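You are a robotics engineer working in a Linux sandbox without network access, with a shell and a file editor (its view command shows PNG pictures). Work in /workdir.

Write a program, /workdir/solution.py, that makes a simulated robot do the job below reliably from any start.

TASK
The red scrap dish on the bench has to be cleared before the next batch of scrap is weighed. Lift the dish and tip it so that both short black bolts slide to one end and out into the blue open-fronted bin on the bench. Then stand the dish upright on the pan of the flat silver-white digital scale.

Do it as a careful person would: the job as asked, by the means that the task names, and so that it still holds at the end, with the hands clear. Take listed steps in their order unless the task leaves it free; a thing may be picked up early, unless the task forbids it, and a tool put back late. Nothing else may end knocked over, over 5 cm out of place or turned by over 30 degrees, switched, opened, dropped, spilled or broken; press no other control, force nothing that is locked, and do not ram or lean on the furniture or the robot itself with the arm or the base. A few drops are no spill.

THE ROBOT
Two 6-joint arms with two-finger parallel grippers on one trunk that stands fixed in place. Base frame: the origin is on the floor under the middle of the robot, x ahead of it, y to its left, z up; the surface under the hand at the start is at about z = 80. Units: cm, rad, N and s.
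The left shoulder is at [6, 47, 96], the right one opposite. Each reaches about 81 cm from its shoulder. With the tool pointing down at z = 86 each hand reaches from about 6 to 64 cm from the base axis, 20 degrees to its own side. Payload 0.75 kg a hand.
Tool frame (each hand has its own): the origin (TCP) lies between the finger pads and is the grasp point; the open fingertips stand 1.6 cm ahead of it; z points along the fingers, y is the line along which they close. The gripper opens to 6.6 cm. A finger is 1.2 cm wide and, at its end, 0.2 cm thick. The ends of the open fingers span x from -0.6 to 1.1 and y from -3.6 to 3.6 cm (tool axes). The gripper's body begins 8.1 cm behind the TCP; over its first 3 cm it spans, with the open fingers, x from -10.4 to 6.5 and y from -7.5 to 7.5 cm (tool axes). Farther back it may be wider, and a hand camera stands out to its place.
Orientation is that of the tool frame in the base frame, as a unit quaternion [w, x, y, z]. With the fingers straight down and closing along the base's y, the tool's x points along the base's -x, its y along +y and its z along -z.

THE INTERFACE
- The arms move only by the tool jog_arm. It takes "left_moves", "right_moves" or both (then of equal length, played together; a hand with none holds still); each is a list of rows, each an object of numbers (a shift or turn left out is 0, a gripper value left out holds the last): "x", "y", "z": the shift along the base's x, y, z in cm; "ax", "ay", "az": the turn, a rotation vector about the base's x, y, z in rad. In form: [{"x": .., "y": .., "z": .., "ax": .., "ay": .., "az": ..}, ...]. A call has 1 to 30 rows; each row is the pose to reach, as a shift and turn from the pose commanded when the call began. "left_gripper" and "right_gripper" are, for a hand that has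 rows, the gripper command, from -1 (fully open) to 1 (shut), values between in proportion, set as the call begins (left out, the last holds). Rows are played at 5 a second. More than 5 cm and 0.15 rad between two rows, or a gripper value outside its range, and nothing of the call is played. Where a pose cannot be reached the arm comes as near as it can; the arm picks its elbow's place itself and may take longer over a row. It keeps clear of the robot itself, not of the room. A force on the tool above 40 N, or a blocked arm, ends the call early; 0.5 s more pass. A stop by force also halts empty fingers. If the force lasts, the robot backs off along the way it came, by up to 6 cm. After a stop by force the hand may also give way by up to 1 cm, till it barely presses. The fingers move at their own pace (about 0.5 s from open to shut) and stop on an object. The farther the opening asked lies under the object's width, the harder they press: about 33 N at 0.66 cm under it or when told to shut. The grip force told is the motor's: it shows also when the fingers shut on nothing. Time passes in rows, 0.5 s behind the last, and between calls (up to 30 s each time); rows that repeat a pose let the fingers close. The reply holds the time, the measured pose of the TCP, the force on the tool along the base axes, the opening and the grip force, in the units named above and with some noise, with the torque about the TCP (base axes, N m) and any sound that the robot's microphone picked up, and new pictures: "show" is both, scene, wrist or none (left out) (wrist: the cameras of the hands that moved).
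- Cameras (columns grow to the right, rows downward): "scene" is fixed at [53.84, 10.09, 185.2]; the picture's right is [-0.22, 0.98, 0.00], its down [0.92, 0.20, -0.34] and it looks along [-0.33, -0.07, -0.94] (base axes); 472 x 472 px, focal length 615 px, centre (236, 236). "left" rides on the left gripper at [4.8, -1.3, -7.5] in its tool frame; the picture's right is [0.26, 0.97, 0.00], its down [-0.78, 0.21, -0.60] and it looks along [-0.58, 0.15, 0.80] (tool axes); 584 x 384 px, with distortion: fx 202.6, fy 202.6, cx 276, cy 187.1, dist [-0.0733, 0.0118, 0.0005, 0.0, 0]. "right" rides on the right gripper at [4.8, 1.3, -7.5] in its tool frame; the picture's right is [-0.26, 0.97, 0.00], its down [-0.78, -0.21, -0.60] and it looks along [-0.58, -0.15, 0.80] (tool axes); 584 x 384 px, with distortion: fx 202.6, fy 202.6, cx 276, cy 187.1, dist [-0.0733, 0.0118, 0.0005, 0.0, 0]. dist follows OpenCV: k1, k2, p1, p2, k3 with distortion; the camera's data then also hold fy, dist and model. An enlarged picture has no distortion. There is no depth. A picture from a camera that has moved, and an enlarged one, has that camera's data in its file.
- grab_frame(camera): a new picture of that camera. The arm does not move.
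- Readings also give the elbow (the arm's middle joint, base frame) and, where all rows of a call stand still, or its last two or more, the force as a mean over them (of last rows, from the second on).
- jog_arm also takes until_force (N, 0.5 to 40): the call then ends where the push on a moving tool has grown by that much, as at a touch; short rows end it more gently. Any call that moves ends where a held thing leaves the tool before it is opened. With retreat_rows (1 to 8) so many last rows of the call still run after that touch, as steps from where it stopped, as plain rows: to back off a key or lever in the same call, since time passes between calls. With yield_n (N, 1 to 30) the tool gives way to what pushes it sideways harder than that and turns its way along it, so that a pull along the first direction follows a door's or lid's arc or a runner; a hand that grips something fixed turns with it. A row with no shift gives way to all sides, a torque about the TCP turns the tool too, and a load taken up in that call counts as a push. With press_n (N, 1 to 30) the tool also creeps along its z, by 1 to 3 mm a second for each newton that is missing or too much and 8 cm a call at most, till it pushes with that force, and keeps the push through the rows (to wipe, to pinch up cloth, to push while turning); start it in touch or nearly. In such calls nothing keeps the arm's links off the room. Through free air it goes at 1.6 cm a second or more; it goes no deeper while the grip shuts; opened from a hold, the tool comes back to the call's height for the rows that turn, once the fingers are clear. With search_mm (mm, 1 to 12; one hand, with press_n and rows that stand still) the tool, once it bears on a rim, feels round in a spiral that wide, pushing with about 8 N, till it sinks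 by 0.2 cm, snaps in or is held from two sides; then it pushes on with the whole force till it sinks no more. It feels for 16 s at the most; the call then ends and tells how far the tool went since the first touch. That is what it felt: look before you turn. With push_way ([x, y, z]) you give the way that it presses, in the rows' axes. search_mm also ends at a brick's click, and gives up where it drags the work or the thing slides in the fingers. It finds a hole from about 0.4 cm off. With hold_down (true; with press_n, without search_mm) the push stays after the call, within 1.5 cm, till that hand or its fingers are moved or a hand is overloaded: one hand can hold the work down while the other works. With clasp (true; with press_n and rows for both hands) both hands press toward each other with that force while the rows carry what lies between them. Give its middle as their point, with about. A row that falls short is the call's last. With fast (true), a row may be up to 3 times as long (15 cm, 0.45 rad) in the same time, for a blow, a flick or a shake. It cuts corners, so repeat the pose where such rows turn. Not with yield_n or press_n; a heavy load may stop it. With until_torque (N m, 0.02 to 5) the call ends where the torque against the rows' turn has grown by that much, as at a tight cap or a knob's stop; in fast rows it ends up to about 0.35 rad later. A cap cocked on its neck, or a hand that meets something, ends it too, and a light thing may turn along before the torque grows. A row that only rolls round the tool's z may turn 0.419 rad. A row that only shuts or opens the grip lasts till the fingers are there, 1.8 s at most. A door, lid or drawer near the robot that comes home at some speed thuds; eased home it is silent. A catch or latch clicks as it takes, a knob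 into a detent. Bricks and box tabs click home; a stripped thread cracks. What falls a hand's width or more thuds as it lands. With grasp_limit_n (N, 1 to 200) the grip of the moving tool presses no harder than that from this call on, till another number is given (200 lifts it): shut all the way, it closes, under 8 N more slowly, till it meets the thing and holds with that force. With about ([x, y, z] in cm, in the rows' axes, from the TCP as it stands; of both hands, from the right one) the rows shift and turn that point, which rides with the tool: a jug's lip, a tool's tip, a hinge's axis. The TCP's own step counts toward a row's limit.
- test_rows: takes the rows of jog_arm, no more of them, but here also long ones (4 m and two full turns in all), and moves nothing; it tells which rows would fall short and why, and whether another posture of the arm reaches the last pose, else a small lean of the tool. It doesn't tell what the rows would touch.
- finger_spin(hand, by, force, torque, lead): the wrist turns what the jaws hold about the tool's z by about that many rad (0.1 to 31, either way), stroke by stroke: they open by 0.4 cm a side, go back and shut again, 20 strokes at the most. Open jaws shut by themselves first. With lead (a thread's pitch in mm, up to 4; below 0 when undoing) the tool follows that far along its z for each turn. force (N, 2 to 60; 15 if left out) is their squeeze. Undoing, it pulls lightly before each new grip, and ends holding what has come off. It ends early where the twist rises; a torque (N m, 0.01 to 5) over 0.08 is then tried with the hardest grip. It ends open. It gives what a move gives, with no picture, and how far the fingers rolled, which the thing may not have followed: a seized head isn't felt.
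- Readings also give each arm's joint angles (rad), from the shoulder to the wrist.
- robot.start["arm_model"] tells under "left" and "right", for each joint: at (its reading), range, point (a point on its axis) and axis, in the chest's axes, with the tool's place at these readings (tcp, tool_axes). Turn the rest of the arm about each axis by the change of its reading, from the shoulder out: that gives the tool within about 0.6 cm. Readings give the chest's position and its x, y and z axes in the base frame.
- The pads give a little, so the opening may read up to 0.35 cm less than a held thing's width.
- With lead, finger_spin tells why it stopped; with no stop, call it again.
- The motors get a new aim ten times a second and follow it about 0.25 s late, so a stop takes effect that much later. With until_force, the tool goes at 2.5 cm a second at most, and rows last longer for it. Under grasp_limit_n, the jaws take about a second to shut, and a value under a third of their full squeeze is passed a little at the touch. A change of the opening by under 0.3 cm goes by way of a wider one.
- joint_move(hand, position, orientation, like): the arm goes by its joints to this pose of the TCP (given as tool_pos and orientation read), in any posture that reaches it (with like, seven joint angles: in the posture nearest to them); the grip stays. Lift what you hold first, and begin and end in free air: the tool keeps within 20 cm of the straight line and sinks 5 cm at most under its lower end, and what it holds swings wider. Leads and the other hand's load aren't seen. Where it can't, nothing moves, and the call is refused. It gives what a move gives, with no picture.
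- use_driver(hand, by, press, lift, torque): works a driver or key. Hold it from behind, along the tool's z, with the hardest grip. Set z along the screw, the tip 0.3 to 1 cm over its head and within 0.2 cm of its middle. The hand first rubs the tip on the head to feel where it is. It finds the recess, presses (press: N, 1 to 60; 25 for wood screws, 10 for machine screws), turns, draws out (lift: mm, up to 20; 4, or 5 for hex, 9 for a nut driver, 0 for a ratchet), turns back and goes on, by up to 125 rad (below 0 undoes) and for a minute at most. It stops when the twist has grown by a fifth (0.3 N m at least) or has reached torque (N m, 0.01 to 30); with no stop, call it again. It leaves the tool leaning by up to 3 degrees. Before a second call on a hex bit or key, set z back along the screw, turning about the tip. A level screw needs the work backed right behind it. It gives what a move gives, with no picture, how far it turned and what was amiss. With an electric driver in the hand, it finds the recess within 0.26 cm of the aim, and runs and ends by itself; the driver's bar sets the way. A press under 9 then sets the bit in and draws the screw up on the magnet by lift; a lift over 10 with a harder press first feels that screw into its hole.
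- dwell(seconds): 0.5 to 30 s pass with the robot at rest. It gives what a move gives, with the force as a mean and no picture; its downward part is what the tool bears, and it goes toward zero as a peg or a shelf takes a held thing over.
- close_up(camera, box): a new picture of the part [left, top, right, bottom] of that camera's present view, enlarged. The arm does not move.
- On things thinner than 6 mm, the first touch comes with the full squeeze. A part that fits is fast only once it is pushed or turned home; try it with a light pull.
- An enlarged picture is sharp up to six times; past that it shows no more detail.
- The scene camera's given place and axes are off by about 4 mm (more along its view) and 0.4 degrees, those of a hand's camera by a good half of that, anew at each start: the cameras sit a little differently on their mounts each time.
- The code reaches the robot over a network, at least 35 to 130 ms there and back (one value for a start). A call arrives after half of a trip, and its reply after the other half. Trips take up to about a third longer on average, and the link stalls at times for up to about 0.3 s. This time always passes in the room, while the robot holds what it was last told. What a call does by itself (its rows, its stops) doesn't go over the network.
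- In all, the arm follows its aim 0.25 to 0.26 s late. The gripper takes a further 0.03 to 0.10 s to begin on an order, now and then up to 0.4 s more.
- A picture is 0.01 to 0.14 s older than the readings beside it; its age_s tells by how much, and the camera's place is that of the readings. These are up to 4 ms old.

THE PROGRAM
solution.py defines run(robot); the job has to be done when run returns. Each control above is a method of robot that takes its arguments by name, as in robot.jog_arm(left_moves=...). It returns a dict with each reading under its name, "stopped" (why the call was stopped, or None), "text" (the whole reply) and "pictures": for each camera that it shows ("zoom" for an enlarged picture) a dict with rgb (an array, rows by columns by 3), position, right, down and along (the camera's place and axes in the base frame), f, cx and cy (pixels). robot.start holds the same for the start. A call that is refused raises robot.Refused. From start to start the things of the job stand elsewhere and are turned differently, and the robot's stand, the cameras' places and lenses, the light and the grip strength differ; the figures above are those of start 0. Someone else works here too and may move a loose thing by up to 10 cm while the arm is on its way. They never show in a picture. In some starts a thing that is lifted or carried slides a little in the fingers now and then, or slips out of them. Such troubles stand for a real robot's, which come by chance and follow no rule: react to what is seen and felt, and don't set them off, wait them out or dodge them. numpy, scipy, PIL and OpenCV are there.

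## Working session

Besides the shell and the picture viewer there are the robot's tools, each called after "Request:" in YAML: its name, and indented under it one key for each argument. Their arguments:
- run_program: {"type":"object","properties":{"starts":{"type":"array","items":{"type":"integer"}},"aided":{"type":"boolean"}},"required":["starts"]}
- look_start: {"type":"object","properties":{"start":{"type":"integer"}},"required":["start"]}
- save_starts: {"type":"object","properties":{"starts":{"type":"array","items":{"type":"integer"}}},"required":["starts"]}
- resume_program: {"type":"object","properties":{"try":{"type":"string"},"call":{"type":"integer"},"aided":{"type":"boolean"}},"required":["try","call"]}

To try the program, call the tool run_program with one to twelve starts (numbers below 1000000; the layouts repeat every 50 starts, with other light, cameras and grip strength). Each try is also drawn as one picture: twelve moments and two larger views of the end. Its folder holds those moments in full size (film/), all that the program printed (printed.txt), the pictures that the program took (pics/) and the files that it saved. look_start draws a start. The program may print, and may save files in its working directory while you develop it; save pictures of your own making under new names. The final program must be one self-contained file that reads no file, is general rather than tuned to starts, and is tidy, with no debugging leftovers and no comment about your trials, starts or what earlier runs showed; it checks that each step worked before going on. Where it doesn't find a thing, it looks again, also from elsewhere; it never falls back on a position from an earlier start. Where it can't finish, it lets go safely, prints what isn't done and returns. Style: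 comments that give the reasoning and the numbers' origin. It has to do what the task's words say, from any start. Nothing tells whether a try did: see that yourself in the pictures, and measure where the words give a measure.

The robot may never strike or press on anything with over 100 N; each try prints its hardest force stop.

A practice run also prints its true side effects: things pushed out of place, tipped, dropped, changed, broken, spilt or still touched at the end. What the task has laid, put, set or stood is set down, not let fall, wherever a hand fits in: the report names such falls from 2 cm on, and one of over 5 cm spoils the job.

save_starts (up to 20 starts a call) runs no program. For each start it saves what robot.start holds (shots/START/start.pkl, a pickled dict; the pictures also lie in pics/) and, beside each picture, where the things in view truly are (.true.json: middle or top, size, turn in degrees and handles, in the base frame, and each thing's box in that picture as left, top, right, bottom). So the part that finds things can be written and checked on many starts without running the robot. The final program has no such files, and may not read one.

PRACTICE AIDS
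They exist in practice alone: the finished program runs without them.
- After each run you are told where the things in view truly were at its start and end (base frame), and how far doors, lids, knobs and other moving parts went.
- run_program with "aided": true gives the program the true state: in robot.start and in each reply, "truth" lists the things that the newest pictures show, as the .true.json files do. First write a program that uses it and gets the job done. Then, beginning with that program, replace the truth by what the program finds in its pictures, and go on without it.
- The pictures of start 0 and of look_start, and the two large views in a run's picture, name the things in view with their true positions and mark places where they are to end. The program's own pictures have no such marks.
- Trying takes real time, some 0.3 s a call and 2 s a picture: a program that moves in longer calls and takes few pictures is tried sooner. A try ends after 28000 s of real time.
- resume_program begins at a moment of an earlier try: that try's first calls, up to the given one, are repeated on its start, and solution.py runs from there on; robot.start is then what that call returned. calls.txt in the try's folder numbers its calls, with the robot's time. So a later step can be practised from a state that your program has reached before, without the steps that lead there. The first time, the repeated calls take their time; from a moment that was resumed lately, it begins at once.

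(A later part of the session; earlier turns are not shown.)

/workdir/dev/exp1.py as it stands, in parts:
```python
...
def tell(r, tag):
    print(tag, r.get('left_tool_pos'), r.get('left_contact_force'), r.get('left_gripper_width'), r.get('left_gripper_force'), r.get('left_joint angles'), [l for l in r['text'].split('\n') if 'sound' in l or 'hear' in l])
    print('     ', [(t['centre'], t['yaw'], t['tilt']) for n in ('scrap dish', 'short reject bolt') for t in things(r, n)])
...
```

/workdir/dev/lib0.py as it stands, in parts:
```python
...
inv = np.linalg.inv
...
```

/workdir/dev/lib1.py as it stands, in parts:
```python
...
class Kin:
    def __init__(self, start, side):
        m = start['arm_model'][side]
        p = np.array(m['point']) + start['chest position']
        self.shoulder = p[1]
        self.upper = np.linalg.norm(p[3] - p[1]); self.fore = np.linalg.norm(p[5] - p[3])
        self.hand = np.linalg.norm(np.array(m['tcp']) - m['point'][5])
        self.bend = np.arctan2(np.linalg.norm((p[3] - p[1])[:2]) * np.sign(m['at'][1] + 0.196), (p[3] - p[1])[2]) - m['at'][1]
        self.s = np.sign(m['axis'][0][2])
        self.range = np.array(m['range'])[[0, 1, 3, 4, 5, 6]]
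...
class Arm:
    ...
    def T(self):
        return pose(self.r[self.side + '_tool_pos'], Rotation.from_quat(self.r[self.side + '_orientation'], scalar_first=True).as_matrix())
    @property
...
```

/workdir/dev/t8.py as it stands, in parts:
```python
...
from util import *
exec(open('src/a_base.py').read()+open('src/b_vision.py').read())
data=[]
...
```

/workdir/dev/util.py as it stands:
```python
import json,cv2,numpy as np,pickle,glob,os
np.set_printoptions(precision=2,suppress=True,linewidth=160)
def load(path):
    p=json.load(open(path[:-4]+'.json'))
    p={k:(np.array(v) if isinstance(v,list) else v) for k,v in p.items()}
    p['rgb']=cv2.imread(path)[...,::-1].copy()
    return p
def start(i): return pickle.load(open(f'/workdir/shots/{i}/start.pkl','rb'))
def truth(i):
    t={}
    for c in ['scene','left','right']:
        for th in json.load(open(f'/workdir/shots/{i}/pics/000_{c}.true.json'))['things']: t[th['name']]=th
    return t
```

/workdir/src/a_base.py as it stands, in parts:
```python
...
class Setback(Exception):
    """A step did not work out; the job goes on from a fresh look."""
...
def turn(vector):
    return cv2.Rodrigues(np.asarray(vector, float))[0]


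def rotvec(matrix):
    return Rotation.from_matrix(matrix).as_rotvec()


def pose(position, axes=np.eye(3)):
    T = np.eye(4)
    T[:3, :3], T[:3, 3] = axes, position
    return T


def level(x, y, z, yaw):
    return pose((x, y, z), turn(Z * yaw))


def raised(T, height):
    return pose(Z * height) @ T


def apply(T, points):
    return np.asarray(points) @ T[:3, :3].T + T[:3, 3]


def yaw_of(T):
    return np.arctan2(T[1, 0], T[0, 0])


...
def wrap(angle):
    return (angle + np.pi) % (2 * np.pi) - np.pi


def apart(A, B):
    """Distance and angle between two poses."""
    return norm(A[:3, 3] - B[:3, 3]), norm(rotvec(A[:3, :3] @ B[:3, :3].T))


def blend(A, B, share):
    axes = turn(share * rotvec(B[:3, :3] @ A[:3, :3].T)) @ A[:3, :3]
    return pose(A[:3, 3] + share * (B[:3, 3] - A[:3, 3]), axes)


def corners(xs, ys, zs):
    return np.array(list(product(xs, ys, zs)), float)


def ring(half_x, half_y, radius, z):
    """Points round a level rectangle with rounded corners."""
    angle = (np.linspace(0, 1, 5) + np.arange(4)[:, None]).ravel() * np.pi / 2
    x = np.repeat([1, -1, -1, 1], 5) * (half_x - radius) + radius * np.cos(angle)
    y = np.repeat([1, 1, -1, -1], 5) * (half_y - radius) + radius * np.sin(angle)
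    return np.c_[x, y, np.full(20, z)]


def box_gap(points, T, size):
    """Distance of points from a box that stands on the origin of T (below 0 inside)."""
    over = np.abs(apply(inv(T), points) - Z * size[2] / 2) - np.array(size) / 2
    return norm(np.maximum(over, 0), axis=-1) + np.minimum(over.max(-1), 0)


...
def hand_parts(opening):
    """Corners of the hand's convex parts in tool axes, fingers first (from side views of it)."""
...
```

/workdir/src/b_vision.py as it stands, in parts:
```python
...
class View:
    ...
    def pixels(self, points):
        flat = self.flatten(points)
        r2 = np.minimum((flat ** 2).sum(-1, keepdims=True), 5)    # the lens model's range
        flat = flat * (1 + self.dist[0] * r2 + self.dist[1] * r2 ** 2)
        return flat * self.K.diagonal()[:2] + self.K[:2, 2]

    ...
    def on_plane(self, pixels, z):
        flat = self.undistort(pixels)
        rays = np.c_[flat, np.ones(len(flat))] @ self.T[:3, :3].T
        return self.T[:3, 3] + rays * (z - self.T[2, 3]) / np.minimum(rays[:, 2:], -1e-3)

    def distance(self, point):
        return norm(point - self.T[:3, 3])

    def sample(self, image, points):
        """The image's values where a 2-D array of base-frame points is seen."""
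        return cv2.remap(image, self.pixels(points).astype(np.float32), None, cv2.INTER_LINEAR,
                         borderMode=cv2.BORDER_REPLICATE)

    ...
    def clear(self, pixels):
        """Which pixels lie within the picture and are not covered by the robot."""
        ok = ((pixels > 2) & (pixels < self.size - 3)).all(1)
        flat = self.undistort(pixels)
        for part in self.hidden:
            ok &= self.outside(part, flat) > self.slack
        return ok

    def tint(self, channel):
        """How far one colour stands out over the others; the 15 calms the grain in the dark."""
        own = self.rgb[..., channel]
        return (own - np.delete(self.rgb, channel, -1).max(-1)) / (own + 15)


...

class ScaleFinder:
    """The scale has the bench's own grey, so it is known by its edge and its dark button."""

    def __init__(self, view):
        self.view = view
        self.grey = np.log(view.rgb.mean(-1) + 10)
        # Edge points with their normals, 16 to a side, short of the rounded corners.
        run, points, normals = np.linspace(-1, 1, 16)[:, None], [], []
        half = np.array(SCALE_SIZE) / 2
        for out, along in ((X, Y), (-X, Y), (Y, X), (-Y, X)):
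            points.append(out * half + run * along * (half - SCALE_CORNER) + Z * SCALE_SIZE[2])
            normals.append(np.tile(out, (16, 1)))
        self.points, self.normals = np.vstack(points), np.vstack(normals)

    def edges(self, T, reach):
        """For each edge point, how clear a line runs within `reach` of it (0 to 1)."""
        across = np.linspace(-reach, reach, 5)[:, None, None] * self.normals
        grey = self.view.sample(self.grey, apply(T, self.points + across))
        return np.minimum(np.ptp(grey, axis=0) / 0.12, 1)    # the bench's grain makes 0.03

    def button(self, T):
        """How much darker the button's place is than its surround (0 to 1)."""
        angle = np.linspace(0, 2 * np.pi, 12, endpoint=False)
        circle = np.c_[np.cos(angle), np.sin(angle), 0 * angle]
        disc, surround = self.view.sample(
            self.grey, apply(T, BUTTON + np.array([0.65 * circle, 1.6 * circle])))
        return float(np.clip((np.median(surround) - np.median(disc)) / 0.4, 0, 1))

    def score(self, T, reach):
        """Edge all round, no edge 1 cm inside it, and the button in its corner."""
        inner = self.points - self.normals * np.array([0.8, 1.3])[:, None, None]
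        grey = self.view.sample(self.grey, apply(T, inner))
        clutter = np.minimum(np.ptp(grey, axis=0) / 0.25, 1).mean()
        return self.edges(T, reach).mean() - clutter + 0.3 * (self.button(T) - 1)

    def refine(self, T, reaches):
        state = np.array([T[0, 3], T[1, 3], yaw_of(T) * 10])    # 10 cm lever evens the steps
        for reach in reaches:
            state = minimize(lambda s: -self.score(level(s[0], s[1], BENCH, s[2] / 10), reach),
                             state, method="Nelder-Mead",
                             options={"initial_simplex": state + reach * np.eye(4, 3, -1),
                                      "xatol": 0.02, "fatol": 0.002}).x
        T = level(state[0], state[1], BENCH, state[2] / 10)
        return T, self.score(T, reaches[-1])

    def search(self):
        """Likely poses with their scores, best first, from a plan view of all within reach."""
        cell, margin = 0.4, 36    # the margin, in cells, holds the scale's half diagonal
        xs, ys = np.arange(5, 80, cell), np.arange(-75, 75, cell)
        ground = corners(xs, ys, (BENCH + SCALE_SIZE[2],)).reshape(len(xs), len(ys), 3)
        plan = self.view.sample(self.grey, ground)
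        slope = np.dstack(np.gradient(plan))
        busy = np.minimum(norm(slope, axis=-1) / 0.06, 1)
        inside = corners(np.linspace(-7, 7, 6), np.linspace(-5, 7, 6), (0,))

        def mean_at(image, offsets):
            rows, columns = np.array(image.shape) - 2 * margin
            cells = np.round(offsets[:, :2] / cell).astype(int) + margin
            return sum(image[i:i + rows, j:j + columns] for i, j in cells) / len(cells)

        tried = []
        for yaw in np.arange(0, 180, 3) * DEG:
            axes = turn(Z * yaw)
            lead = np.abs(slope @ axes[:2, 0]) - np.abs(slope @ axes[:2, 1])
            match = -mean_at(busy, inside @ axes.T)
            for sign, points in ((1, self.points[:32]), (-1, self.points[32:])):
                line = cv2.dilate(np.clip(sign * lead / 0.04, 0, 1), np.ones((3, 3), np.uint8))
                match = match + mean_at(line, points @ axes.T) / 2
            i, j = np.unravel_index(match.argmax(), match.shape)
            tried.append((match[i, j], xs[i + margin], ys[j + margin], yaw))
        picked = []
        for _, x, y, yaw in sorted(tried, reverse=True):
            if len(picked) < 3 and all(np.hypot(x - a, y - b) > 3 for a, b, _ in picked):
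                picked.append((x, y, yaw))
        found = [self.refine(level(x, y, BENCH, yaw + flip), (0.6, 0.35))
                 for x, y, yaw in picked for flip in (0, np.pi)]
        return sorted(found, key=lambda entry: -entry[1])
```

```bash
cd /workdir; python3 - <<'E'
p='src/b_vision.py';s=open(p).read()
a=s.index('class ScaleFinder:')
s=s[:a]+'''class ScaleFinder:
    """The scale has the bench's own grey, so it is known by its edge and its dark button."""

    def __init__(self, view):
        self.view = view
        self.grey = np.log(view.rgb.mean(-1) + 10)
        # Edge points with their normals, 16 to a side, short of the rounded corners.
        run, points, normals = np.linspace(-1, 1, 16)[:, None], [], []
        half = np.array(SCALE_SIZE) / 2
        for out, along in ((X, Y), (-X, Y), (Y, X), (-Y, X)):
            points.append(out * half + run * along * (half - SCALE_CORNER) + Z * SCALE_SIZE[2])
            normals.append(np.tile(out, (16, 1)))
        self.points, self.normals = np.vstack(points), np.vstack(normals)

    def contrast(self, T, inward):
        """For each edge point, the range of log brightness over these distances inward."""
        points = self.points - np.asarray(inward)[:, None, None] * self.normals
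        return np.ptp(self.view.sample(self.grey, apply(T, points)), axis=0)

    def button(self, T):
        """How much darker the button's place is than its surround (0 to 1)."""
        angle = np.linspace(0, 2 * np.pi, 12, endpoint=False)
        circle = np.c_[np.cos(angle), np.sin(angle), 0 * angle]
        disc, surround = self.view.sample(
            self.grey, apply(T, BUTTON + np.array([0.65 * circle, 1.6 * circle])))
        return float(np.clip((np.median(surround) - np.median(disc)) / 0.4, 0, 1))

    def refine(self, T):
        """The best pose near T and its score: 0.8 to 1 for the scale, up to 0.67 for others."""
        visible = self.view.clear(self.view.pixels(apply(T, np.vstack([self.points, BUTTON]))))
        edge_visible, button_visible = visible[:-1], visible[-1]
        if min(edge_visible[:32].sum(), edge_visible[32:].sum()) < 8:
            return T, 0.0

        def score(state, reach):
            # A line all round (the bench's grain makes 0.03), none just inside, and the button.
            T = level(state[0], state[1], BENCH, state[2] / 10)
            line = np.minimum(self.contrast(T, np.linspace(-reach, reach, 5)) / 0.12, 1)
            clutter = np.minimum(self.contrast(T, (0.8, 1.3)) / 0.25, 1)
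            button = self.button(T) if button_visible else 0.7
            return (line - clutter)[edge_visible].mean() + 0.3 * (button - 1)

        state = np.array([T[0, 3], T[1, 3], yaw_of(T) * 10])    # a 10 cm lever evens the steps
        for reach in (0.6, 0.35):
            state = minimize(lambda s: -score(s, reach), state, method="Nelder-Mead",
                             options={"initial_simplex": state + reach * np.eye(4, 3, -1),
                                      "xatol": 0.03, "fatol": 0.003}).x
        return level(state[0], state[1], BENCH, state[2] / 10), score(state, reach)

    def search(self):
        """The best pose and its score, from a plan view of all that is within reach."""
        cell, margin = 0.4, 36    # the margin, in cells, holds the scale's half diagonal
        xs, ys = np.arange(5, 80, cell), np.arange(-75, 75, cell)
        ground = corners(xs, ys, (BENCH + SCALE_SIZE[2],)).reshape(len(xs), len(ys), 3)
        slope = np.dstack(np.gradient(self.view.sample(self.grey, ground)))
        visible = self.view.clear(self.view.pixels(ground.reshape(-1, 3))).reshape(len(xs), -1)
        busy = np.minimum(norm(slope, axis=-1) / 0.06, 1) * visible
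        inside = corners(np.linspace(-7, 7, 6), np.linspace(-5, 7, 6), (0,))

        def mean_at(image, offsets):
            rows, columns = np.array(image.shape) - 2 * margin
            cells = np.round(offsets[:, :2] / cell).astype(int) + margin
            return sum(image[i:i + rows, j:j + columns] for i, j in cells) / len(cells)

        tried = []
        for yaw in np.arange(0, 180, 3) * DEG:
            axes = turn(Z * yaw)
            lead = np.abs(slope @ axes[:2, 0]) - np.abs(slope @ axes[:2, 1])
            match = -mean_at(busy, inside @ axes.T)
            for sign, points in ((1, self.points[:32]), (-1, self.points[32:])):
                line = cv2.dilate(np.clip(sign * lead / 0.04, 0, 1), np.ones((3, 3), np.uint8))
                match = match + mean_at(np.where(visible, line, 0.4), points @ axes.T) / 2
            peaks = (match == cv2.dilate(match, np.ones((7, 7), np.uint8))) & (match > 0.3)
            tried += [(match[i, j], xs[i + margin], ys[j + margin], yaw)
                      for i, j in np.argwhere(peaks)]
        picked = []
        for _, x, y, yaw in sorted(tried, reverse=True):
            if len(picked) < 6 and all(np.hypot(x - a, y - b) > 1.5 for a, b, _ in picked):
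                picked.append((x, y, yaw))
        found = [self.refine(level(x, y, BENCH, yaw + flip))
                 for x, y, yaw in picked for flip in (0, np.pi)]
        return max(found, key=lambda entry: entry[1], default=(None, 0.0))


def within(view, *shapes):
    """Mask of the uncovered pixels that lie inside the outlines of all these convex shapes."""
    mask = np.ones(view.rgb.shape[:2], bool)
    for shape in shapes:
        hull = cv2.convexHull(np.round(view.pixels(shape)).astype(np.int32))
        mask &= cv2.fillConvexPoly(np.zeros(mask.shape, np.uint8), hull, 1) > 0
    if mask.any():
        mask[mask] = view.clear(np.argwhere(mask)[:, ::-1])
    return mask


def disc(diameter):
    size = max(3, int(diameter) | 1)
    return cv2.getStructuringElement(cv2.MORPH_ELLIPSE, (size, size))


def bolts_in(view, mask, middle):
    """Places of the bolts that a mask shows near the point `middle`, and at its height.

    A bolt covers 2.5 to 3.2 cm^2 whichever way it lies; a patch of over 4.2 is two bolts.
    """
    per_cm = view.K[0, 0] / ((middle - view.T[:3, 3]) @ view.T[:3, 2])
    mask = cv2.morphologyEx(mask.astype(np.uint8), cv2.MORPH_CLOSE, disc(0.3 * per_cm))
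    mask = cv2.morphologyEx(mask, cv2.MORPH_OPEN, disc(0.5 * per_cm))
    _, _, stats, centres = cv2.connectedComponentsWithStats(mask)
    places = []
    for area, centre in zip(stats[1:, cv2.CC_STAT_AREA] / per_cm ** 2, centres[1:]):
        if 0.6 < area < 9:
            places += [view.on_plane(centre, middle[2])[0]] * (2 if area > 4.2 else 1)
    return places


def bolts_in_dish(view, dish):
    """Within the rim, all that is not red is a bolt."""
    mask = within(view, apply(dish, ring(4.7, 3.7, 0.8, 3.0))) & (view.tint(0) < 0.14)
    return bolts_in(view, mask, apply(dish, Z * 1.6))


def bolts_in_bin(view, bin_pose):
    """The glossy floor has grey parts, so a bolt is what is much darker than its surround."""
    middle = apply(bin_pose, Z * 1.2)
    per_cm = view.K[0, 0] / view.distance(middle)
    blue = view.rgb[..., 2] + 10
    size = int(3 * per_cm) | 1
    surround = cv2.morphologyEx(blue, cv2.MORPH_CLOSE, np.ones((size, size), np.uint8))
    floor = apply(bin_pose, corners((-5.3, 5.3), (-6.2, 8.0), (0.3, 1.5)))
    mask = within(view, floor) & (blue < 0.68 * surround) & (view.tint(2) < 0.3)
    return bolts_in(view, mask, middle)
'''
open(p,'w').write(s)
E
cat > src/c_arm.py <<'E'


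# ---------------------------------------------------------------- moving

FULL_OPENING = 6.6
WALL_OPENING = 2.4    # 1 cm of play on each side of the wall, and room beside the bolts


def spin(axis, angles):
    """Rotation matrices about one axis for an array of angles."""
    return Rotation.from_rotvec(np.outer(angles, axis)).as_matrix()


class Arm:
    """One arm: its kinematics, its readings and its moves.

    The joints have friction, so the tool rests up to 0.5 cm above its aim after going down
    and 1.7 cm below it after going up. Rows count from the aim, which is therefore tracked.
    """

    def __init__(self, robot, side):
        self.robot, self.side, self.reading = robot, side, robot.start
        model = robot.start["arm_model"][side]
        _, self.shoulder, _, elbow, _, wrist, _ = (np.array(model["point"])
                                                   + robot.start["chest position"])
        self.upper, self.fore = norm(elbow - self.shoulder), norm(wrist - elbow)
        self.hand = norm(np.subtract(model["tcp"], model["point"][5]))
        # The upper arm is cranked: it leans this much more than its joint reads.
        lean_axis = np.array(model["axis"][1])
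        self.crank = np.arctan2(np.cross(Z, elbow - self.shoulder) @ lean_axis,
                                (elbow - self.shoulder)[2]) - model["at"][1]
        self.sense = np.sign(model["axis"][0][2])    # the arms' yaw and roll joints are mirrored
        self.limits = np.delete(model["range"], 2, axis=0)    # the third joint is a dummy
        self.aim = self.tool
        # At rest the hand hangs over the robot's own stand, out of the scene camera's way.
        self.rest = pose((17, 24 * np.sign(self.shoulder[1]), 112), turn(Y * np.pi))

    @property
    def tool(self):
        quaternion = np.roll(self.reading[self.side + "_orientation"], -1)
        return pose(self.reading[self.side + "_tool_pos"],
                    Rotation.from_quat(quaternion).as_matrix())

    @property
    def opening(self):
        return self.reading[self.side + "_gripper_width"]

    @property
    def holding(self):
        """Shut on the dish's wall the jaws read about 0.2 cm, on nothing 0.01."""
        return 0.07 < self.opening < 1.9 and self.reading[self.side + "_gripper_force"] > 5

    def forward(self, joints):
        """Tool poses for rows of joint angles."""
        yaw, lift, bend, roll, pitch, twist = np.asarray(joints).T
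        base = spin(Z, self.sense * yaw)
        forearm = base @ spin(Y, lift + bend)
        axes = forearm @ spin(Z, self.sense * roll) @ spin(Y, pitch) @ spin(Z, self.sense * twist)
        places = (self.shoulder + self.upper * (base @ spin(Y, lift + self.crank))[:, :, 2]
                  + self.fore * forearm[:, :, 2] + self.hand * axes[:, :, 2])
        return [pose(*entry) for entry in zip(places, axes)]

    def inverse(self, poses):
        """Joint angles (elbow up, wrist bent down) and the reach to spare, for tool poses."""
        poses = np.asarray(poses)
        wrist = poses[:, :3, 3] - self.hand * poses[:, :3, 2] - self.shoulder
        span = norm(wrist, axis=1)

        def angle_at(near, far):
            return np.arccos(np.clip((near ** 2 + span ** 2 - far ** 2) / (2 * near * span), -1, 1))

        yaw = np.arctan2(wrist[:, 1], wrist[:, 0])
        slant = np.arccos(wrist[:, 2] / span)
        lift = slant - angle_at(self.upper, self.fore) - self.crank
        forearm = slant + angle_at(self.fore, self.upper)
        M = (spin(Z, yaw) @ spin(Y, forearm)).transpose(0, 2, 1) @ poses[:, :3, :3]
        joints = np.c_[self.sense * yaw, lift, forearm - lift,
                       self.sense * np.arctan2(M[:, 1, 2], M[:, 0, 2]),
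                       np.arccos(np.clip(M[:, 2, 2], -1, 1)),
                       self.sense * np.arctan2(M[:, 2, 1], -M[:, 2, 0])]
        return joints, self.upper + self.fore - span

    def leeway(self, path):
        """How far (rad) a path stays from joint limits, full stretch and a straight wrist."""
        joints, spare = self.inverse(path)
        if len(path) > 1 and np.abs(np.diff(joints, axis=0)).max() > 0.7:
            return -1.0    # a joint would have to jump
        return min((joints - self.limits[:, 0]).min(), (self.limits[:, 1] - joints).min(),
                   joints[:, 4].min() - 0.2, spare.min() / 15)

    def swing(self, start, end):
        """A path on which all joints turn evenly; good for an empty hand in free air."""
        a, b = self.inverse([start, end])[0]
        count = 2 + int(np.abs(b - a).max() / 0.08)
        return self.forward(np.linspace(a, b, count)[1:-1].reshape(-1, 6)) + [end] \
            if count > 2 else [end]

    def parts(self):
        """The arm's convex parts in the base frame, fingers first."""
        tool = self.tool
        wrist, elbow = apply(tool, -Z * self.hand), np.array(self.reading[self.side + "_elbow"])
        cube = corners((-4, 4), (-4, 4), (-4, 4))
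        return ([apply(tool, part) for part in hand_parts(self.opening)]
                + [np.vstack([cube + elbow, cube + other]) for other in (wrist, self.shoulder)])

    def follow(self, path, pace=3.0, turn_pace=0.12, opening=None):
        """Move the aim through the poses, by at most `pace` cm and `turn_pace` rad a row."""
        path = [self.aim] + list(path)
        costs = [max(1e-6, *np.divide(apart(a, b), (pace, turn_pace)))
                 for a, b in zip(path, path[1:])]
        marks = np.r_[0, np.cumsum(costs)]
        stations = np.linspace(0, marks[-1], int(np.ceil(marks[-1])) + 1)[1:]
        rows = [blend(path[min(int(at), len(costs) - 1)], path[min(int(at) + 1, len(costs))], at % 1)
                for at in np.interp(stations, marks, np.arange(len(path)))]
        for first in range(0, len(rows), 30):
            self.jog(rows[first:first + 30], opening)
        if apart(self.tool, self.aim)[0] > 4:
            self.aim = self.tool
            raise Setback(f"the {self.side} hand did not get where it was sent")

    def jog(self, poses, opening=None):
        moves = [dict(zip(("x", "y", "z", "ax", "ay", "az"),
                          map(float, np.r_[T[:3, 3] - self.aim[:3, 3],
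                                           rotvec(T[:3, :3] @ self.aim[:3, :3].T)])))
                 for T in poses]
        order = {self.side + "_moves": moves}
        if opening is not None:
            order[self.side + "_gripper"] = 1 - 2 * opening / FULL_OPENING
        try:
            self.reading = self.robot.jog_arm(**order)
        except self.robot.Refused as refusal:
            raise Setback(f"a move was refused: {refusal}") from refusal
        self.aim = poses[-1]
        if self.reading["stopped"]:
            self.aim = self.tool
            raise Setback(f"the {self.side} arm stopped: {self.reading['stopped']}")

    def grip(self, opening):
        """Set the jaws; five rows cover their 0.5 s of travel and a late start."""
        self.jog([self.aim] * 5, opening)

    def nudge(self, target, **paces):
        """Shift the aim by what the measured pose lacks, so that friction's offset is kept."""
        tool = self.tool
        self.follow([pose(self.aim[:3, 3] + target[:3, 3] - tool[:3, 3],
                          target[:3, :3] @ tool[:3, :3].T @ self.aim[:3, :3])], **paces)
E
cat > src/d_plan.py <<'E'


# ---------------------------------------------------------------- planning

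MARGIN = 1.3          # least gap to anything: the readings are off by about 1 cm
CARRY_MARGIN = 3.0    # the same plus the 1.7 cm by which a rising arm lags
HOVER = 3.3           # over the grasp: the fingertips are then 1.2 cm above the rim
STAGE = 8.0           # over the grasp: the hand's camera has the whole dish in view
LAST_LOOK = 70 * DEG  # the end wall still holds the bolts safely
FULL_TIP = 125 * DEG  # 90 degrees bring the end wall level, and steel slides off it at 20 more


def hand_points():
    """Points along all edges of the hand, and how much of the margin each may use up."""
    points, allowance = [], []
    for index, part in enumerate(hand_parts(WALL_OPENING)):
        pairs = np.array([(a, b) for i, a in enumerate(part) for b in part[:i]])
        shares = np.linspace(0, 1, 7)[:, None, None]
        dense = (pairs[:, 0] * shares + pairs[:, 1] * (1 - shares)).reshape(-1, 3)
        dense = np.vstack([part, dense[np.unique(np.round(dense / 2), axis=0,
                                                 return_index=True)[1]]])
        points.append(dense)
        # The fingertips are guided by the hand's camera, so they may come 1 cm nearer.
        allowance.append(np.full(len(dense), 1.0 if index in (0, 2) else 0.0))
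    return np.vstack(points), np.concatenate(allowance)


HAND_POINTS, HAND_ALLOWANCE = hand_points()
DISH_POINTS = np.vstack([ring(5, 4, 1.1, 0), ring(5, 4, 1.1, 3),
                         corners((-2.5, 0, 2.5), (-4, 0, 4), (0, 3)), corners((-5, 5), (0,), (0, 3))])


@dataclass
class World:
    """What was last seen. `back` is the x at which the working strip of the bench ends."""
    dish: np.ndarray = None
    bin: np.ndarray = None
    scale: np.ndarray = None
    back: float = None

    def gaps(self, points, support=True):
        """Distance of points from the bin and the surroundings and, if asked, what lies below."""
        x, y, z = np.moveaxis(points, -1, 0)
        gaps = [box_gap(points, self.bin, BIN_SIZE),
                np.maximum(x - 22, z - 84),                                  # the robot's stand
                np.maximum(np.hypot(x - 6, np.abs(y) - 47) - 11, z - 101),   # the arms' bases
                # Behind the strip stand fixtures as high as the bin, and then tall tools.
                np.maximum(self.back + 4 - x, z - 88), self.back + 11 - x]
        if support:
            gaps += [z - BENCH, box_gap(points, self.scale, SCALE_SIZE)]
        return np.min(gaps, axis=0)

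    def hand_gap(self, path):
        return (self.gaps(swept(path, HAND_POINTS)) + HAND_ALLOWANCE).min()

    def dish_gap(self, path, support=True):
        return self.gaps(swept(path, DISH_POINTS), support).min()


def swept(path, points):
    path = np.asarray(path)
    return points @ path[:, :3, :3].transpose(0, 2, 1) + path[:, None, :3, 3]


def pinch(end, side, along, lean):
    """The tool's pose in the dish's frame for a pinch on a long wall.

    The fingers lean toward the pouring end (`end` is its sign on the dish's x), with the
    camera on that side. The lean is taken off the angle that the wrist must turn through
    to tip the dish, and it lengthens the reach. The fingertips stay 0.5 cm off the floor.
    """
    z = X * end * np.sin(lean) - Z * np.cos(lean)
    x = X * end * np.cos(lean) + Z * np.sin(lean)
    return pose((end * along, side * (DISH_SIZE[1] - DISH_WALL) / 2, DISH_FLOOR + 2.2),
                np.c_[x, np.cross(z, x), z])


def pouring_end(grasp):
    """The end of the dish on the camera's side of the hand."""
    return 1 if grasp[0, 0] > 0 else -1


def can_hold(world, arm, dish, grasp):
    """Whether the arm can go straight down to this grasp and up again."""
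    path = [raised(dish @ grasp, height) for height in (STAGE, HOVER, 0)]
    return arm.leeway(path) > 0.1 and world.hand_gap(path) > MARGIN


def grasps(world, arm, dish, bolts=()):
    """The pinches that the arm can take, best first."""
    bolts = apply(inv(dish), np.reshape(bolts, (-1, 3)))
    found = []
    for end, side, along, lean in product((1, -1), (1, -1), (-1.5, 0.0, 1.5), (30, 20, 10, 0)):
        grasp = pinch(end, side, along, lean * DEG)
        if can_hold(world, arm, dish, grasp):
            # The inner finger needs a patch of 3.2 x 2.2 cm along the wall, free of bolts.
            crowding = max((min(2.5 - abs(x - grasp[0, 3]), 3.1 - abs(y - grasp[1, 3]))
                            for x, y, _ in bolts), default=0.0)
            ease = min(arm.leeway([dish @ grasp]), 0.3)
            found.append((3 * max(crowding, 0) + 0.3 * along - 0.05 * lean - 2 * ease, grasp))
    return [grasp for _, grasp in sorted(found, key=lambda entry: entry[0])]


def carry_path(world, arm, grasp, start, end):
    """Tool poses that take the level dish from pose to pose as low as is safe, or None."""
    turning = wrap(yaw_of(end) - yaw_of(start))
    turns = [turning] + ([turning - np.sign(turning) * 2 * np.pi] if abs(turning) > 1 else [])
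    shares = np.linspace(0, 1, 31)
    lowest = BENCH + CARRY_MARGIN + 0.1
    # The turn may come late or early, and the way may bow toward the arm's shoulder:
    # either keeps the wrist within reach while it swings round the dish.
    for bow, height, whole_turn, (begin, finish) in product(
            (0, 6, 12), (lowest, lowest + SCALE_SIZE[2], lowest + BIN_SIZE[2]), turns,
            ((0, 1), (0.4, 1), (0, 0.6))):
        height = max(height, end[2, 3])
        places = start[:2, 3] + np.outer(shares, end[:2, 3] - start[:2, 3])
        inward = arm.shoulder[:2] - places
        places += bow * np.sin(np.pi * shares)[:, None] * inward / norm(inward, axis=1)[:, None]
        yaws = yaw_of(start) + whole_turn * np.clip((shares - begin) / (finish - begin), 0, 1)
        across = [level(*place, height, yaw) for place, yaw in zip(places, yaws)]
        path = [T @ grasp for T in across + [end]]
        if (arm.leeway(path) > 0.06 and world.hand_gap(path) > MARGIN
                and world.dish_gap(across[2:-2]) > CARRY_MARGIN):
            return path
    return None


def tipping_path(world, grasp, heading, lip_height, angles):
    """Dish poses that tip it about its lip, which stays over one spot in the bin."""
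    end = pouring_end(grasp)
    # The spot lies 1.8 cm behind the middle, away from the low front; the bolts leave the
    # lip with a little speed and land about 1 cm beyond it.
    lip = apply(world.bin, Y * 1.8) - turn(Z * heading) @ X
    poses = []
    for angle in angles:
        # Until the dish is on end its bottom edge hangs under the lip, and the arm lags.
        lip[2] = lip_height + max(np.cos(angle), 0) * (DISH_SIZE[2] + CARRY_MARGIN - MARGIN)
        axes = turn(Z * heading) @ turn(Y * angle) @ turn(Z * (0 if end > 0 else np.pi))
        poses.append(pose(lip - axes @ (end * DISH_SIZE[0] / 2, 0, DISH_SIZE[2]), axes))
    return poses


@dataclass
class Pour:
    way_there: list    # tool poses
    tipping: list      # tool poses at TIP_ANGLES


TIP_ANGLES = np.linspace(0, FULL_TIP, 26)


def plan_pour(world, arm, grasp, start):
    """The heading that lets the lip stay lowest with room for the wrist, or None."""
    options = []
    for heading in np.arange(0, 360, 10) * DEG:
        for extra in (0.3, 1.0, 2.0, 3.5, 5.0, 7.0):
            dishes = tipping_path(world, grasp, heading, BENCH + BIN_SIZE[2] + MARGIN + extra,
                                  TIP_ANGLES)
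            path = [T @ grasp for T in dishes]
            leeway = arm.leeway(path)
            if leeway < -0.3:
                break
            gap = world.hand_gap(path[::-5]) if leeway > 0.08 else 0.0
            if gap > MARGIN + 0.3:
                options.append((extra - 0.7 * min(gap, 4) - 6 * min(leeway, 0.3), dishes[0], path))
    for _, first, path in sorted(options, key=lambda entry: entry[0])[:40]:
        way_there = carry_path(world, arm, grasp, start, first)
        if way_there:
            return Pour(way_there, path)
    return None
E
cat > dev/t9.py <<'E'
import sys,time;sys.path.insert(0,'dev')
from util import *
exec(''.join(open(f'src/{n}.py').read() for n in ('a_base','b_vision','c_arm','d_plan')))
class Rb: pass
print(len(HAND_POINTS))
for i in range(20):
    rb=Rb();rb.start=start(i);t=truth(i);L,R=Arm(rb,'left'),Arm(rb,'right')
    if i==0:
        for a in (L,R):
            q=a.inverse([a.tool])[0];print(q,rb.start[a.side+'_joint angles'],apart(a.forward(q)[0],a.tool),a.crank)
    g=lambda n:level(*t[n]['centre'][:2],80,t[n]['yaw']*DEG)
    w=World(g('scrap dish'),g('reject bin'),g('digital scale'),t['digital scale']['centre'][0]+11)
    t0=time.time();gs=grasps(w,L,w.dish,apply(w.dish,[[1.5,0,1.6],[-1.5,0,1.6]]));t1=time.time()
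    for k,G in enumerate(gs):
        p=plan_pour(w,L,G,w.dish)
        if p: break
    else: print(i,'none',len(gs));continue
    D=p.tipping[0]@inv(G);e=pouring_end(G)
    print(i,len(gs),k,G[:3,3],'lean',round(np.degrees(np.arccos(-G[2,2]))),'psi',round(np.degrees(yaw_of(D))+(0 if e>0 else 180)),'lip',apply(p.tipping[-1]@inv(G),[5*e,0,3])[2].round(1),'lee %.2f %.2f gap %.1f'%(L.leeway(p.tipping),L.leeway(p.way_there),w.hand_gap(p.tipping)),'R',len(grasps(w,R,w.dish)),'t %.1f %.1f'%(t1-t0,time.time()-t1))
E
python3 dev/t9.py
```

```text
374
[[1.04 0.15 1.14 0.   1.86 1.04]] [1.038, 0.147, 0.0, 1.143, 0.002, 1.862, 1.037] (np.float64(1.507288760336424e-14), np.float64(9.767595057792047e-17)) 0.19582382492490533
[[ 1.07  0.6   0.42 -0.    2.13  1.07]] [1.073, 0.6, 0.0, 0.421, 0.002, 2.135, 1.072] (np.float64(4.02041788225783e-14), np.float64(2.708641614841521e-16)) 0.19586438778977777
0 30 0 [ 1.5  -3.85  2.6 ] lean 20 psi 70 lip 89.1 lee 0.27 0.14 gap 2.0 R 17 t 0.1 0.7
1 28 0 [-1.5   3.85  2.6 ] lean 30 psi 70 lip 89.1 lee 0.23 0.30 gap 3.2 R 28 t 0.1 0.8
2 16 0 [0.   3.85 2.6 ] lean 30 psi -150 lip 89.1 lee 0.44 0.38 gap 2.1 R 22 t 0.1 0.8
3 20 0 [-1.5  -3.85  2.6 ] lean 20 psi 80 lip 90.8 lee 0.36 0.17 gap 2.0 R 28 t 0.1 0.8
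4 9 0 [ 0.   -3.85  2.6 ] lean 30 psi -160 lip 89.1 lee 0.35 0.45 gap 2.3 R 33 t 0.1 0.8
5 17 0 [-1.5   3.85  2.6 ] lean 30 psi 80 lip 89.1 lee 0.40 0.21 gap 3.3 R 41 t 0.1 0.7
6 24 0 [ 0.   -3.85  2.6 ] lean 30 psi 90 lip 89.1 lee 0.35 0.15 gap 2.5 R 28 t 0.1 0.6
7 41 0 [-1.5   3.85  2.6 ] lean 30 psi -120 lip 90.8 lee 0.25 0.69 gap 2.0 R 17 t 0.1 0.4
8 28 0 [-1.5   3.85  2.6 ] lean 30 psi -140 lip 89.1 lee 0.38 0.66 gap 2.2 R 28 t 0.0 0.4
9 28 0 [-1.5   3.85  2.6 ] lean 30 psi 80 lip 89.1 lee 0.34 0.19 gap 3.3 R 28 t 0.0 0.4
10 20 0 [-1.5  -3.85  2.6 ] lean 30 psi 80 lip 89.1 lee 0.40 0.08 gap 2.5 R 22 t 0.0 0.4
11 37 0 [-1.5   3.85  2.6 ] lean 20 psi 80 lip 89.1 lee 0.29 0.26 gap 2.0 R 17 t 0.1 0.4
12 41 0 [-1.5   3.85  2.6 ] lean 30 psi 120 lip 89.1 lee 0.08 0.34 gap 1.7 R 17 t 0.1 0.6
13 28 0 [-1.5   3.85  2.6 ] lean 30 psi 60 lip 89.1 lee 0.24 0.33 gap 2.8 R 28 t 0.1 0.6
14 31 0 [-1.5   3.85  2.6 ] lean 30 psi -130 lip 89.1 lee 0.32 0.65 gap 2.9 R 11 t 0.1 0.6
15 16 0 [-1.5  -3.85  2.6 ] lean 30 psi -130 lip 89.1 lee 0.21 0.64 gap 1.7 R 41 t 0.1 0.6
16 28 0 [-1.5   3.85  2.6 ] lean 30 psi 90 lip 89.1 lee 0.28 0.06 gap 2.0 R 28 t 0.1 0.7
17 21 0 [ 1.5  -3.85  2.6 ] lean 30 psi -140 lip 93.8 lee 0.37 0.59 gap 2.2 R 28 t 0.1 0.7
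18 21 0 [-1.5   3.85  2.6 ] lean 10 psi 90 lip 95.8 lee 0.31 0.17 gap 3.6 R 11 t 0.1 0.6
19 21 0 [ 0.   -3.85  2.6 ] lean 30 psi -130 lip 92.3 lee 0.24 0.66 gap 1.7 R 28 t 0.1 0.5
```

```bash
cd /workdir && ls -la . src dev runs && cat src/a_base.py
```

```text
.:
total 44
drwxr-xr-x  8 agent agent 4096 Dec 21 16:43 .
drwxr-xr-x 22 root  root  4096 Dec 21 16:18 ..
drwxr-xr-x  2 agent agent 4096 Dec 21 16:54 dev
drwxr-xr-x  2 agent agent 4096 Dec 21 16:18 pics
drwxr-xr-x 16 agent agent 4096 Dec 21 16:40 runs
drwxr-xr-x 22 agent agent 4096 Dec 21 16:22 shots
-rw-r--r--  1 agent agent 8158 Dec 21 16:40 solution.py
drwxr-xr-x  2 agent agent 4096 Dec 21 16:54 src
drwxr-xr-x  3 agent agent 4096 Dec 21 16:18 start0

dev:
total 2092
drwxr-xr-x 2 agent agent    4096 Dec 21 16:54 .
drwxr-xr-x 8 agent agent    4096 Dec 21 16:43 ..
-rw-r--r-- 1 agent agent    3358 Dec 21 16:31 exp1.py
-rw-r--r-- 1 agent agent    1639 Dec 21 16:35 exp2.py
-rw-r--r-- 1 agent agent     856 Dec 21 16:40 exp3.py
-rw-r--r-- 1 agent agent    1128 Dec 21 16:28 geo.py
-rw-r--r-- 1 agent agent     888 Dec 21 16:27 kin.py
-rw-r--r-- 1 agent agent    3689 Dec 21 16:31 lib0.py
-rw-r--r-- 1 agent agent    3613 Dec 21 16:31 lib1.py
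-rw-r--r-- 1 agent agent 2055924 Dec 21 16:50 m.png
-rw-r--r-- 1 agent agent     765 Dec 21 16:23 mont.py
-rw-r--r-- 1 agent agent    1002 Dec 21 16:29 t1.py
-rw-r--r-- 1 agent agent     681 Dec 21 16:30 t2.py
-rw-r--r-- 1 agent agent    1036 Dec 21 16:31 t3.py
-rw-r--r-- 1 agent agent    1061 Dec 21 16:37 t4.py
-rw-r--r-- 1 agent agent     273 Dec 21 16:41 t5.py
-rw-r--r-- 1 agent agent    1277 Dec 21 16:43 t6.py
-rw-r--r-- 1 agent agent    1133 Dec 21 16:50 t7.py
-rw-r--r-- 1 agent agent    1059 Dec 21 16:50 t8.py
-rw-r--r-- 1 agent agent    1209 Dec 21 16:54 t9.py
-rw-r--r-- 1 agent agent     851 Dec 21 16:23 tab.py
-rw-r--r-- 1 agent agent     555 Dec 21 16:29 util.py

runs:
total 64
drwxr-xr-x 16 agent agent 4096 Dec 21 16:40 .
drwxr-xr-x  8 agent agent 4096 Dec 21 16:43 ..
drwxr-xr-x  3 agent agent 4096 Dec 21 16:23 002_start1
drwxr-xr-x  4 agent agent 4096 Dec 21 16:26 003_start0
drwxr-xr-x  4 agent agent 4096 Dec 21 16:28 004_start0
drwxr-xr-x  4 agent agent 4096 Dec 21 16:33 005_start0
drwxr-xr-x  4 agent agent 4096 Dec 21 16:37 006_start1
drwxr-xr-x  4 agent agent 4096 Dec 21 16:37 006_start2
drwxr-xr-x  4 agent agent 4096 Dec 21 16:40 007_start1
drwxr-xr-x  4 agent agent 4096 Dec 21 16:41 007_start13
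drwxr-xr-x  4 agent agent 4096 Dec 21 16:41 007_start18
drwxr-xr-x  4 agent agent 4096 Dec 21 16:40 007_start19
drwxr-xr-x  4 agent agent 4096 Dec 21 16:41 007_start4
drwxr-xr-x  4 agent agent 4096 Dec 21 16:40 007_start6
drwxr-xr-x  4 agent agent 4096 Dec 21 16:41 007_start7
drwxr-xr-x  4 agent agent 4096 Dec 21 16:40 007_start9

src:
total 48
drwxr-xr-x 2 agent agent  4096 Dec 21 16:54 .
drwxr-xr-x 8 agent agent  4096 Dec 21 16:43 ..
-rw-r--r-- 1 agent agent  4571 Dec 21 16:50 a_base.py
-rw-r--r-- 1 agent agent 14046 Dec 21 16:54 b_vision.py
-rw-r--r-- 1 agent agent  7313 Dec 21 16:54 c_arm.py
-rw-r--r-- 1 agent agent  8038 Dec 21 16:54 d_plan.py
"""Tip the two bolts from the red dish into the blue bin, then stand the dish on the scale.

The dish (8 cm across) is wider than the gripper opens, so it is pinched by a long wall.
One arm cannot span both the bin and the scale, so the dish changes hands on the bench.
Each round begins with a fresh look and does the next thing that is still undone; a thing
that was moved or a dish that slipped is thus met by the same code as the plain case.

Lengths are in cm, angles in rad, poses are 4 x 4 matrices in the base frame.
"""
from dataclasses import dataclass
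from itertools import product

import cv2
import numpy as np
from numpy.linalg import inv, norm
from scipy.optimize import least_squares, minimize
from scipy.spatial.transform import Rotation

X, Y, Z = np.eye(3)
DEG = np.pi / 180


class Setback(Exception):
    """A step did not work out; the job goes on from a fresh look."""


# ---------------------------------------------------------------- geometry

def turn(vector):
    return cv2.Rodrigues(np.asarray(vector, float))[0]


def rotvec(matrix):
    return Rotation.from_matrix(matrix).as_rotvec()


def pose(position, axes=np.eye(3)):
    T = np.eye(4)
    T[:3, :3], T[:3, 3] = axes, position
    return T


def level(x, y, z, yaw):
    return pose((x, y, z), turn(Z * yaw))


def raised(T, height):
    return pose(Z * height) @ T


def apply(T, points):
    return np.asarray(points) @ T[:3, :3].T + T[:3, 3]


def yaw_of(T):
    return np.arctan2(T[1, 0], T[0, 0])


def tilt_of(T):
    return np.arccos(np.clip(T[2, 2], -1, 1))


def wrap(angle):
    return (angle + np.pi) % (2 * np.pi) - np.pi


def apart(A, B):
    """Distance and angle between two poses."""
    return norm(A[:3, 3] - B[:3, 3]), norm(rotvec(A[:3, :3] @ B[:3, :3].T))


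def blend(A, B, share):
    axes = turn(share * rotvec(B[:3, :3] @ A[:3, :3].T)) @ A[:3, :3]
    return pose(A[:3, 3] + share * (B[:3, 3] - A[:3, 3]), axes)


def corners(xs, ys, zs):
    return np.array(list(product(xs, ys, zs)), float)


def ring(half_x, half_y, radius, z):
    """Points round a level rectangle with rounded corners."""
    angle = (np.linspace(0, 1, 5) + np.arange(4)[:, None]).ravel() * np.pi / 2
    x = np.repeat([1, -1, -1, 1], 5) * (half_x - radius) + radius * np.cos(angle)
    y = np.repeat([1, 1, -1, -1], 5) * (half_y - radius) + radius * np.sin(angle)
    return np.c_[x, y, np.full(20, z)]


def box_gap(points, T, size):
    """Distance of points from a box that stands on the origin of T (below 0 inside)."""
    over = np.abs(apply(inv(T), points) - Z * size[2] / 2) - np.array(size) / 2
    return norm(np.maximum(over, 0), axis=-1) + np.minimum(over.max(-1), 0)


# ---------------------------------------------------------------- the things
# Sizes are the things' own, details are measured in enlarged pictures. Each thing's frame
# lies in the middle of its underside.

BENCH = 80.0
DISH_SIZE = (10.0, 8.0, 3.0)
DISH_WALL, DISH_FLOOR = 0.3, 0.4
DISH = np.vstack([ring(4.88, 3.88, 1.0, 3.0), ring(5, 4, 1.1, 2.9), ring(5, 4, 1.1, 0.5)])
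BIN_SIZE = (12.1, 16.5, 7.5)             # over the rails along its sides
BIN = np.vstack([corners((-5.5, 5.5), (-5.9, 8.25), (0.0,)),       # floor
                 corners((-5.5, 5.5), (-8.25,), (3.4,)),           # low, sloping front at -y
                 corners((-6.05, 6.05), (-4.7, 8.25), (7.4,))])    # rails
SCALE_SIZE = (17.0, 22.0, 1.8)
SCALE_CORNER = 2.2
BUTTON = np.array([5.5, -8.6, 1.8])      # the dark tare button, which must not be pressed
PAN = np.array([0.0, 1.8, 1.8])          # middle of the weighing area, clear of the display
BOLTS = 2


def hand_parts(opening):
    """Corners of the hand's convex parts in tool axes, fingers first (from side views of it)."""
    parts = []
    for side in (-1, 1):
        def section(xs, ys, z):
            return corners(xs, side * (opening / 2 + np.array(ys)), (z,))
        waist = section((-2.3, 2.1), (0.5, 2.6), -3.6)
        parts.append(np.vstack([section((-0.6, 0.6), (0, 0.2), 1.6), waist]))
        parts.append(np.vstack([waist, section((-2.7, 3.0), (0.7, 3.0), -5.0),
                                section((-2.7, 3.0), (0.8, 3.0), -6.0),
                                section((-2.3, 2.3), (0.8, 3.0), -8.1)]))
    return parts + [corners((-2.3, 3.2), (-7.6, 7.6), (-8.1, -11.0)),     # finger rail
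                    corners((3.0, 6.6), (-2.5, 2.5), (-7.5, -10.2)),      # camera
                    corners((-3.0, -10.6), (-2.6, 2.6), (-10.2, -14.5)),  # bracket
                    corners((-3.5, 3.5), (-3.5, 3.5), (-11.0, -22.0))]    # wrist
```

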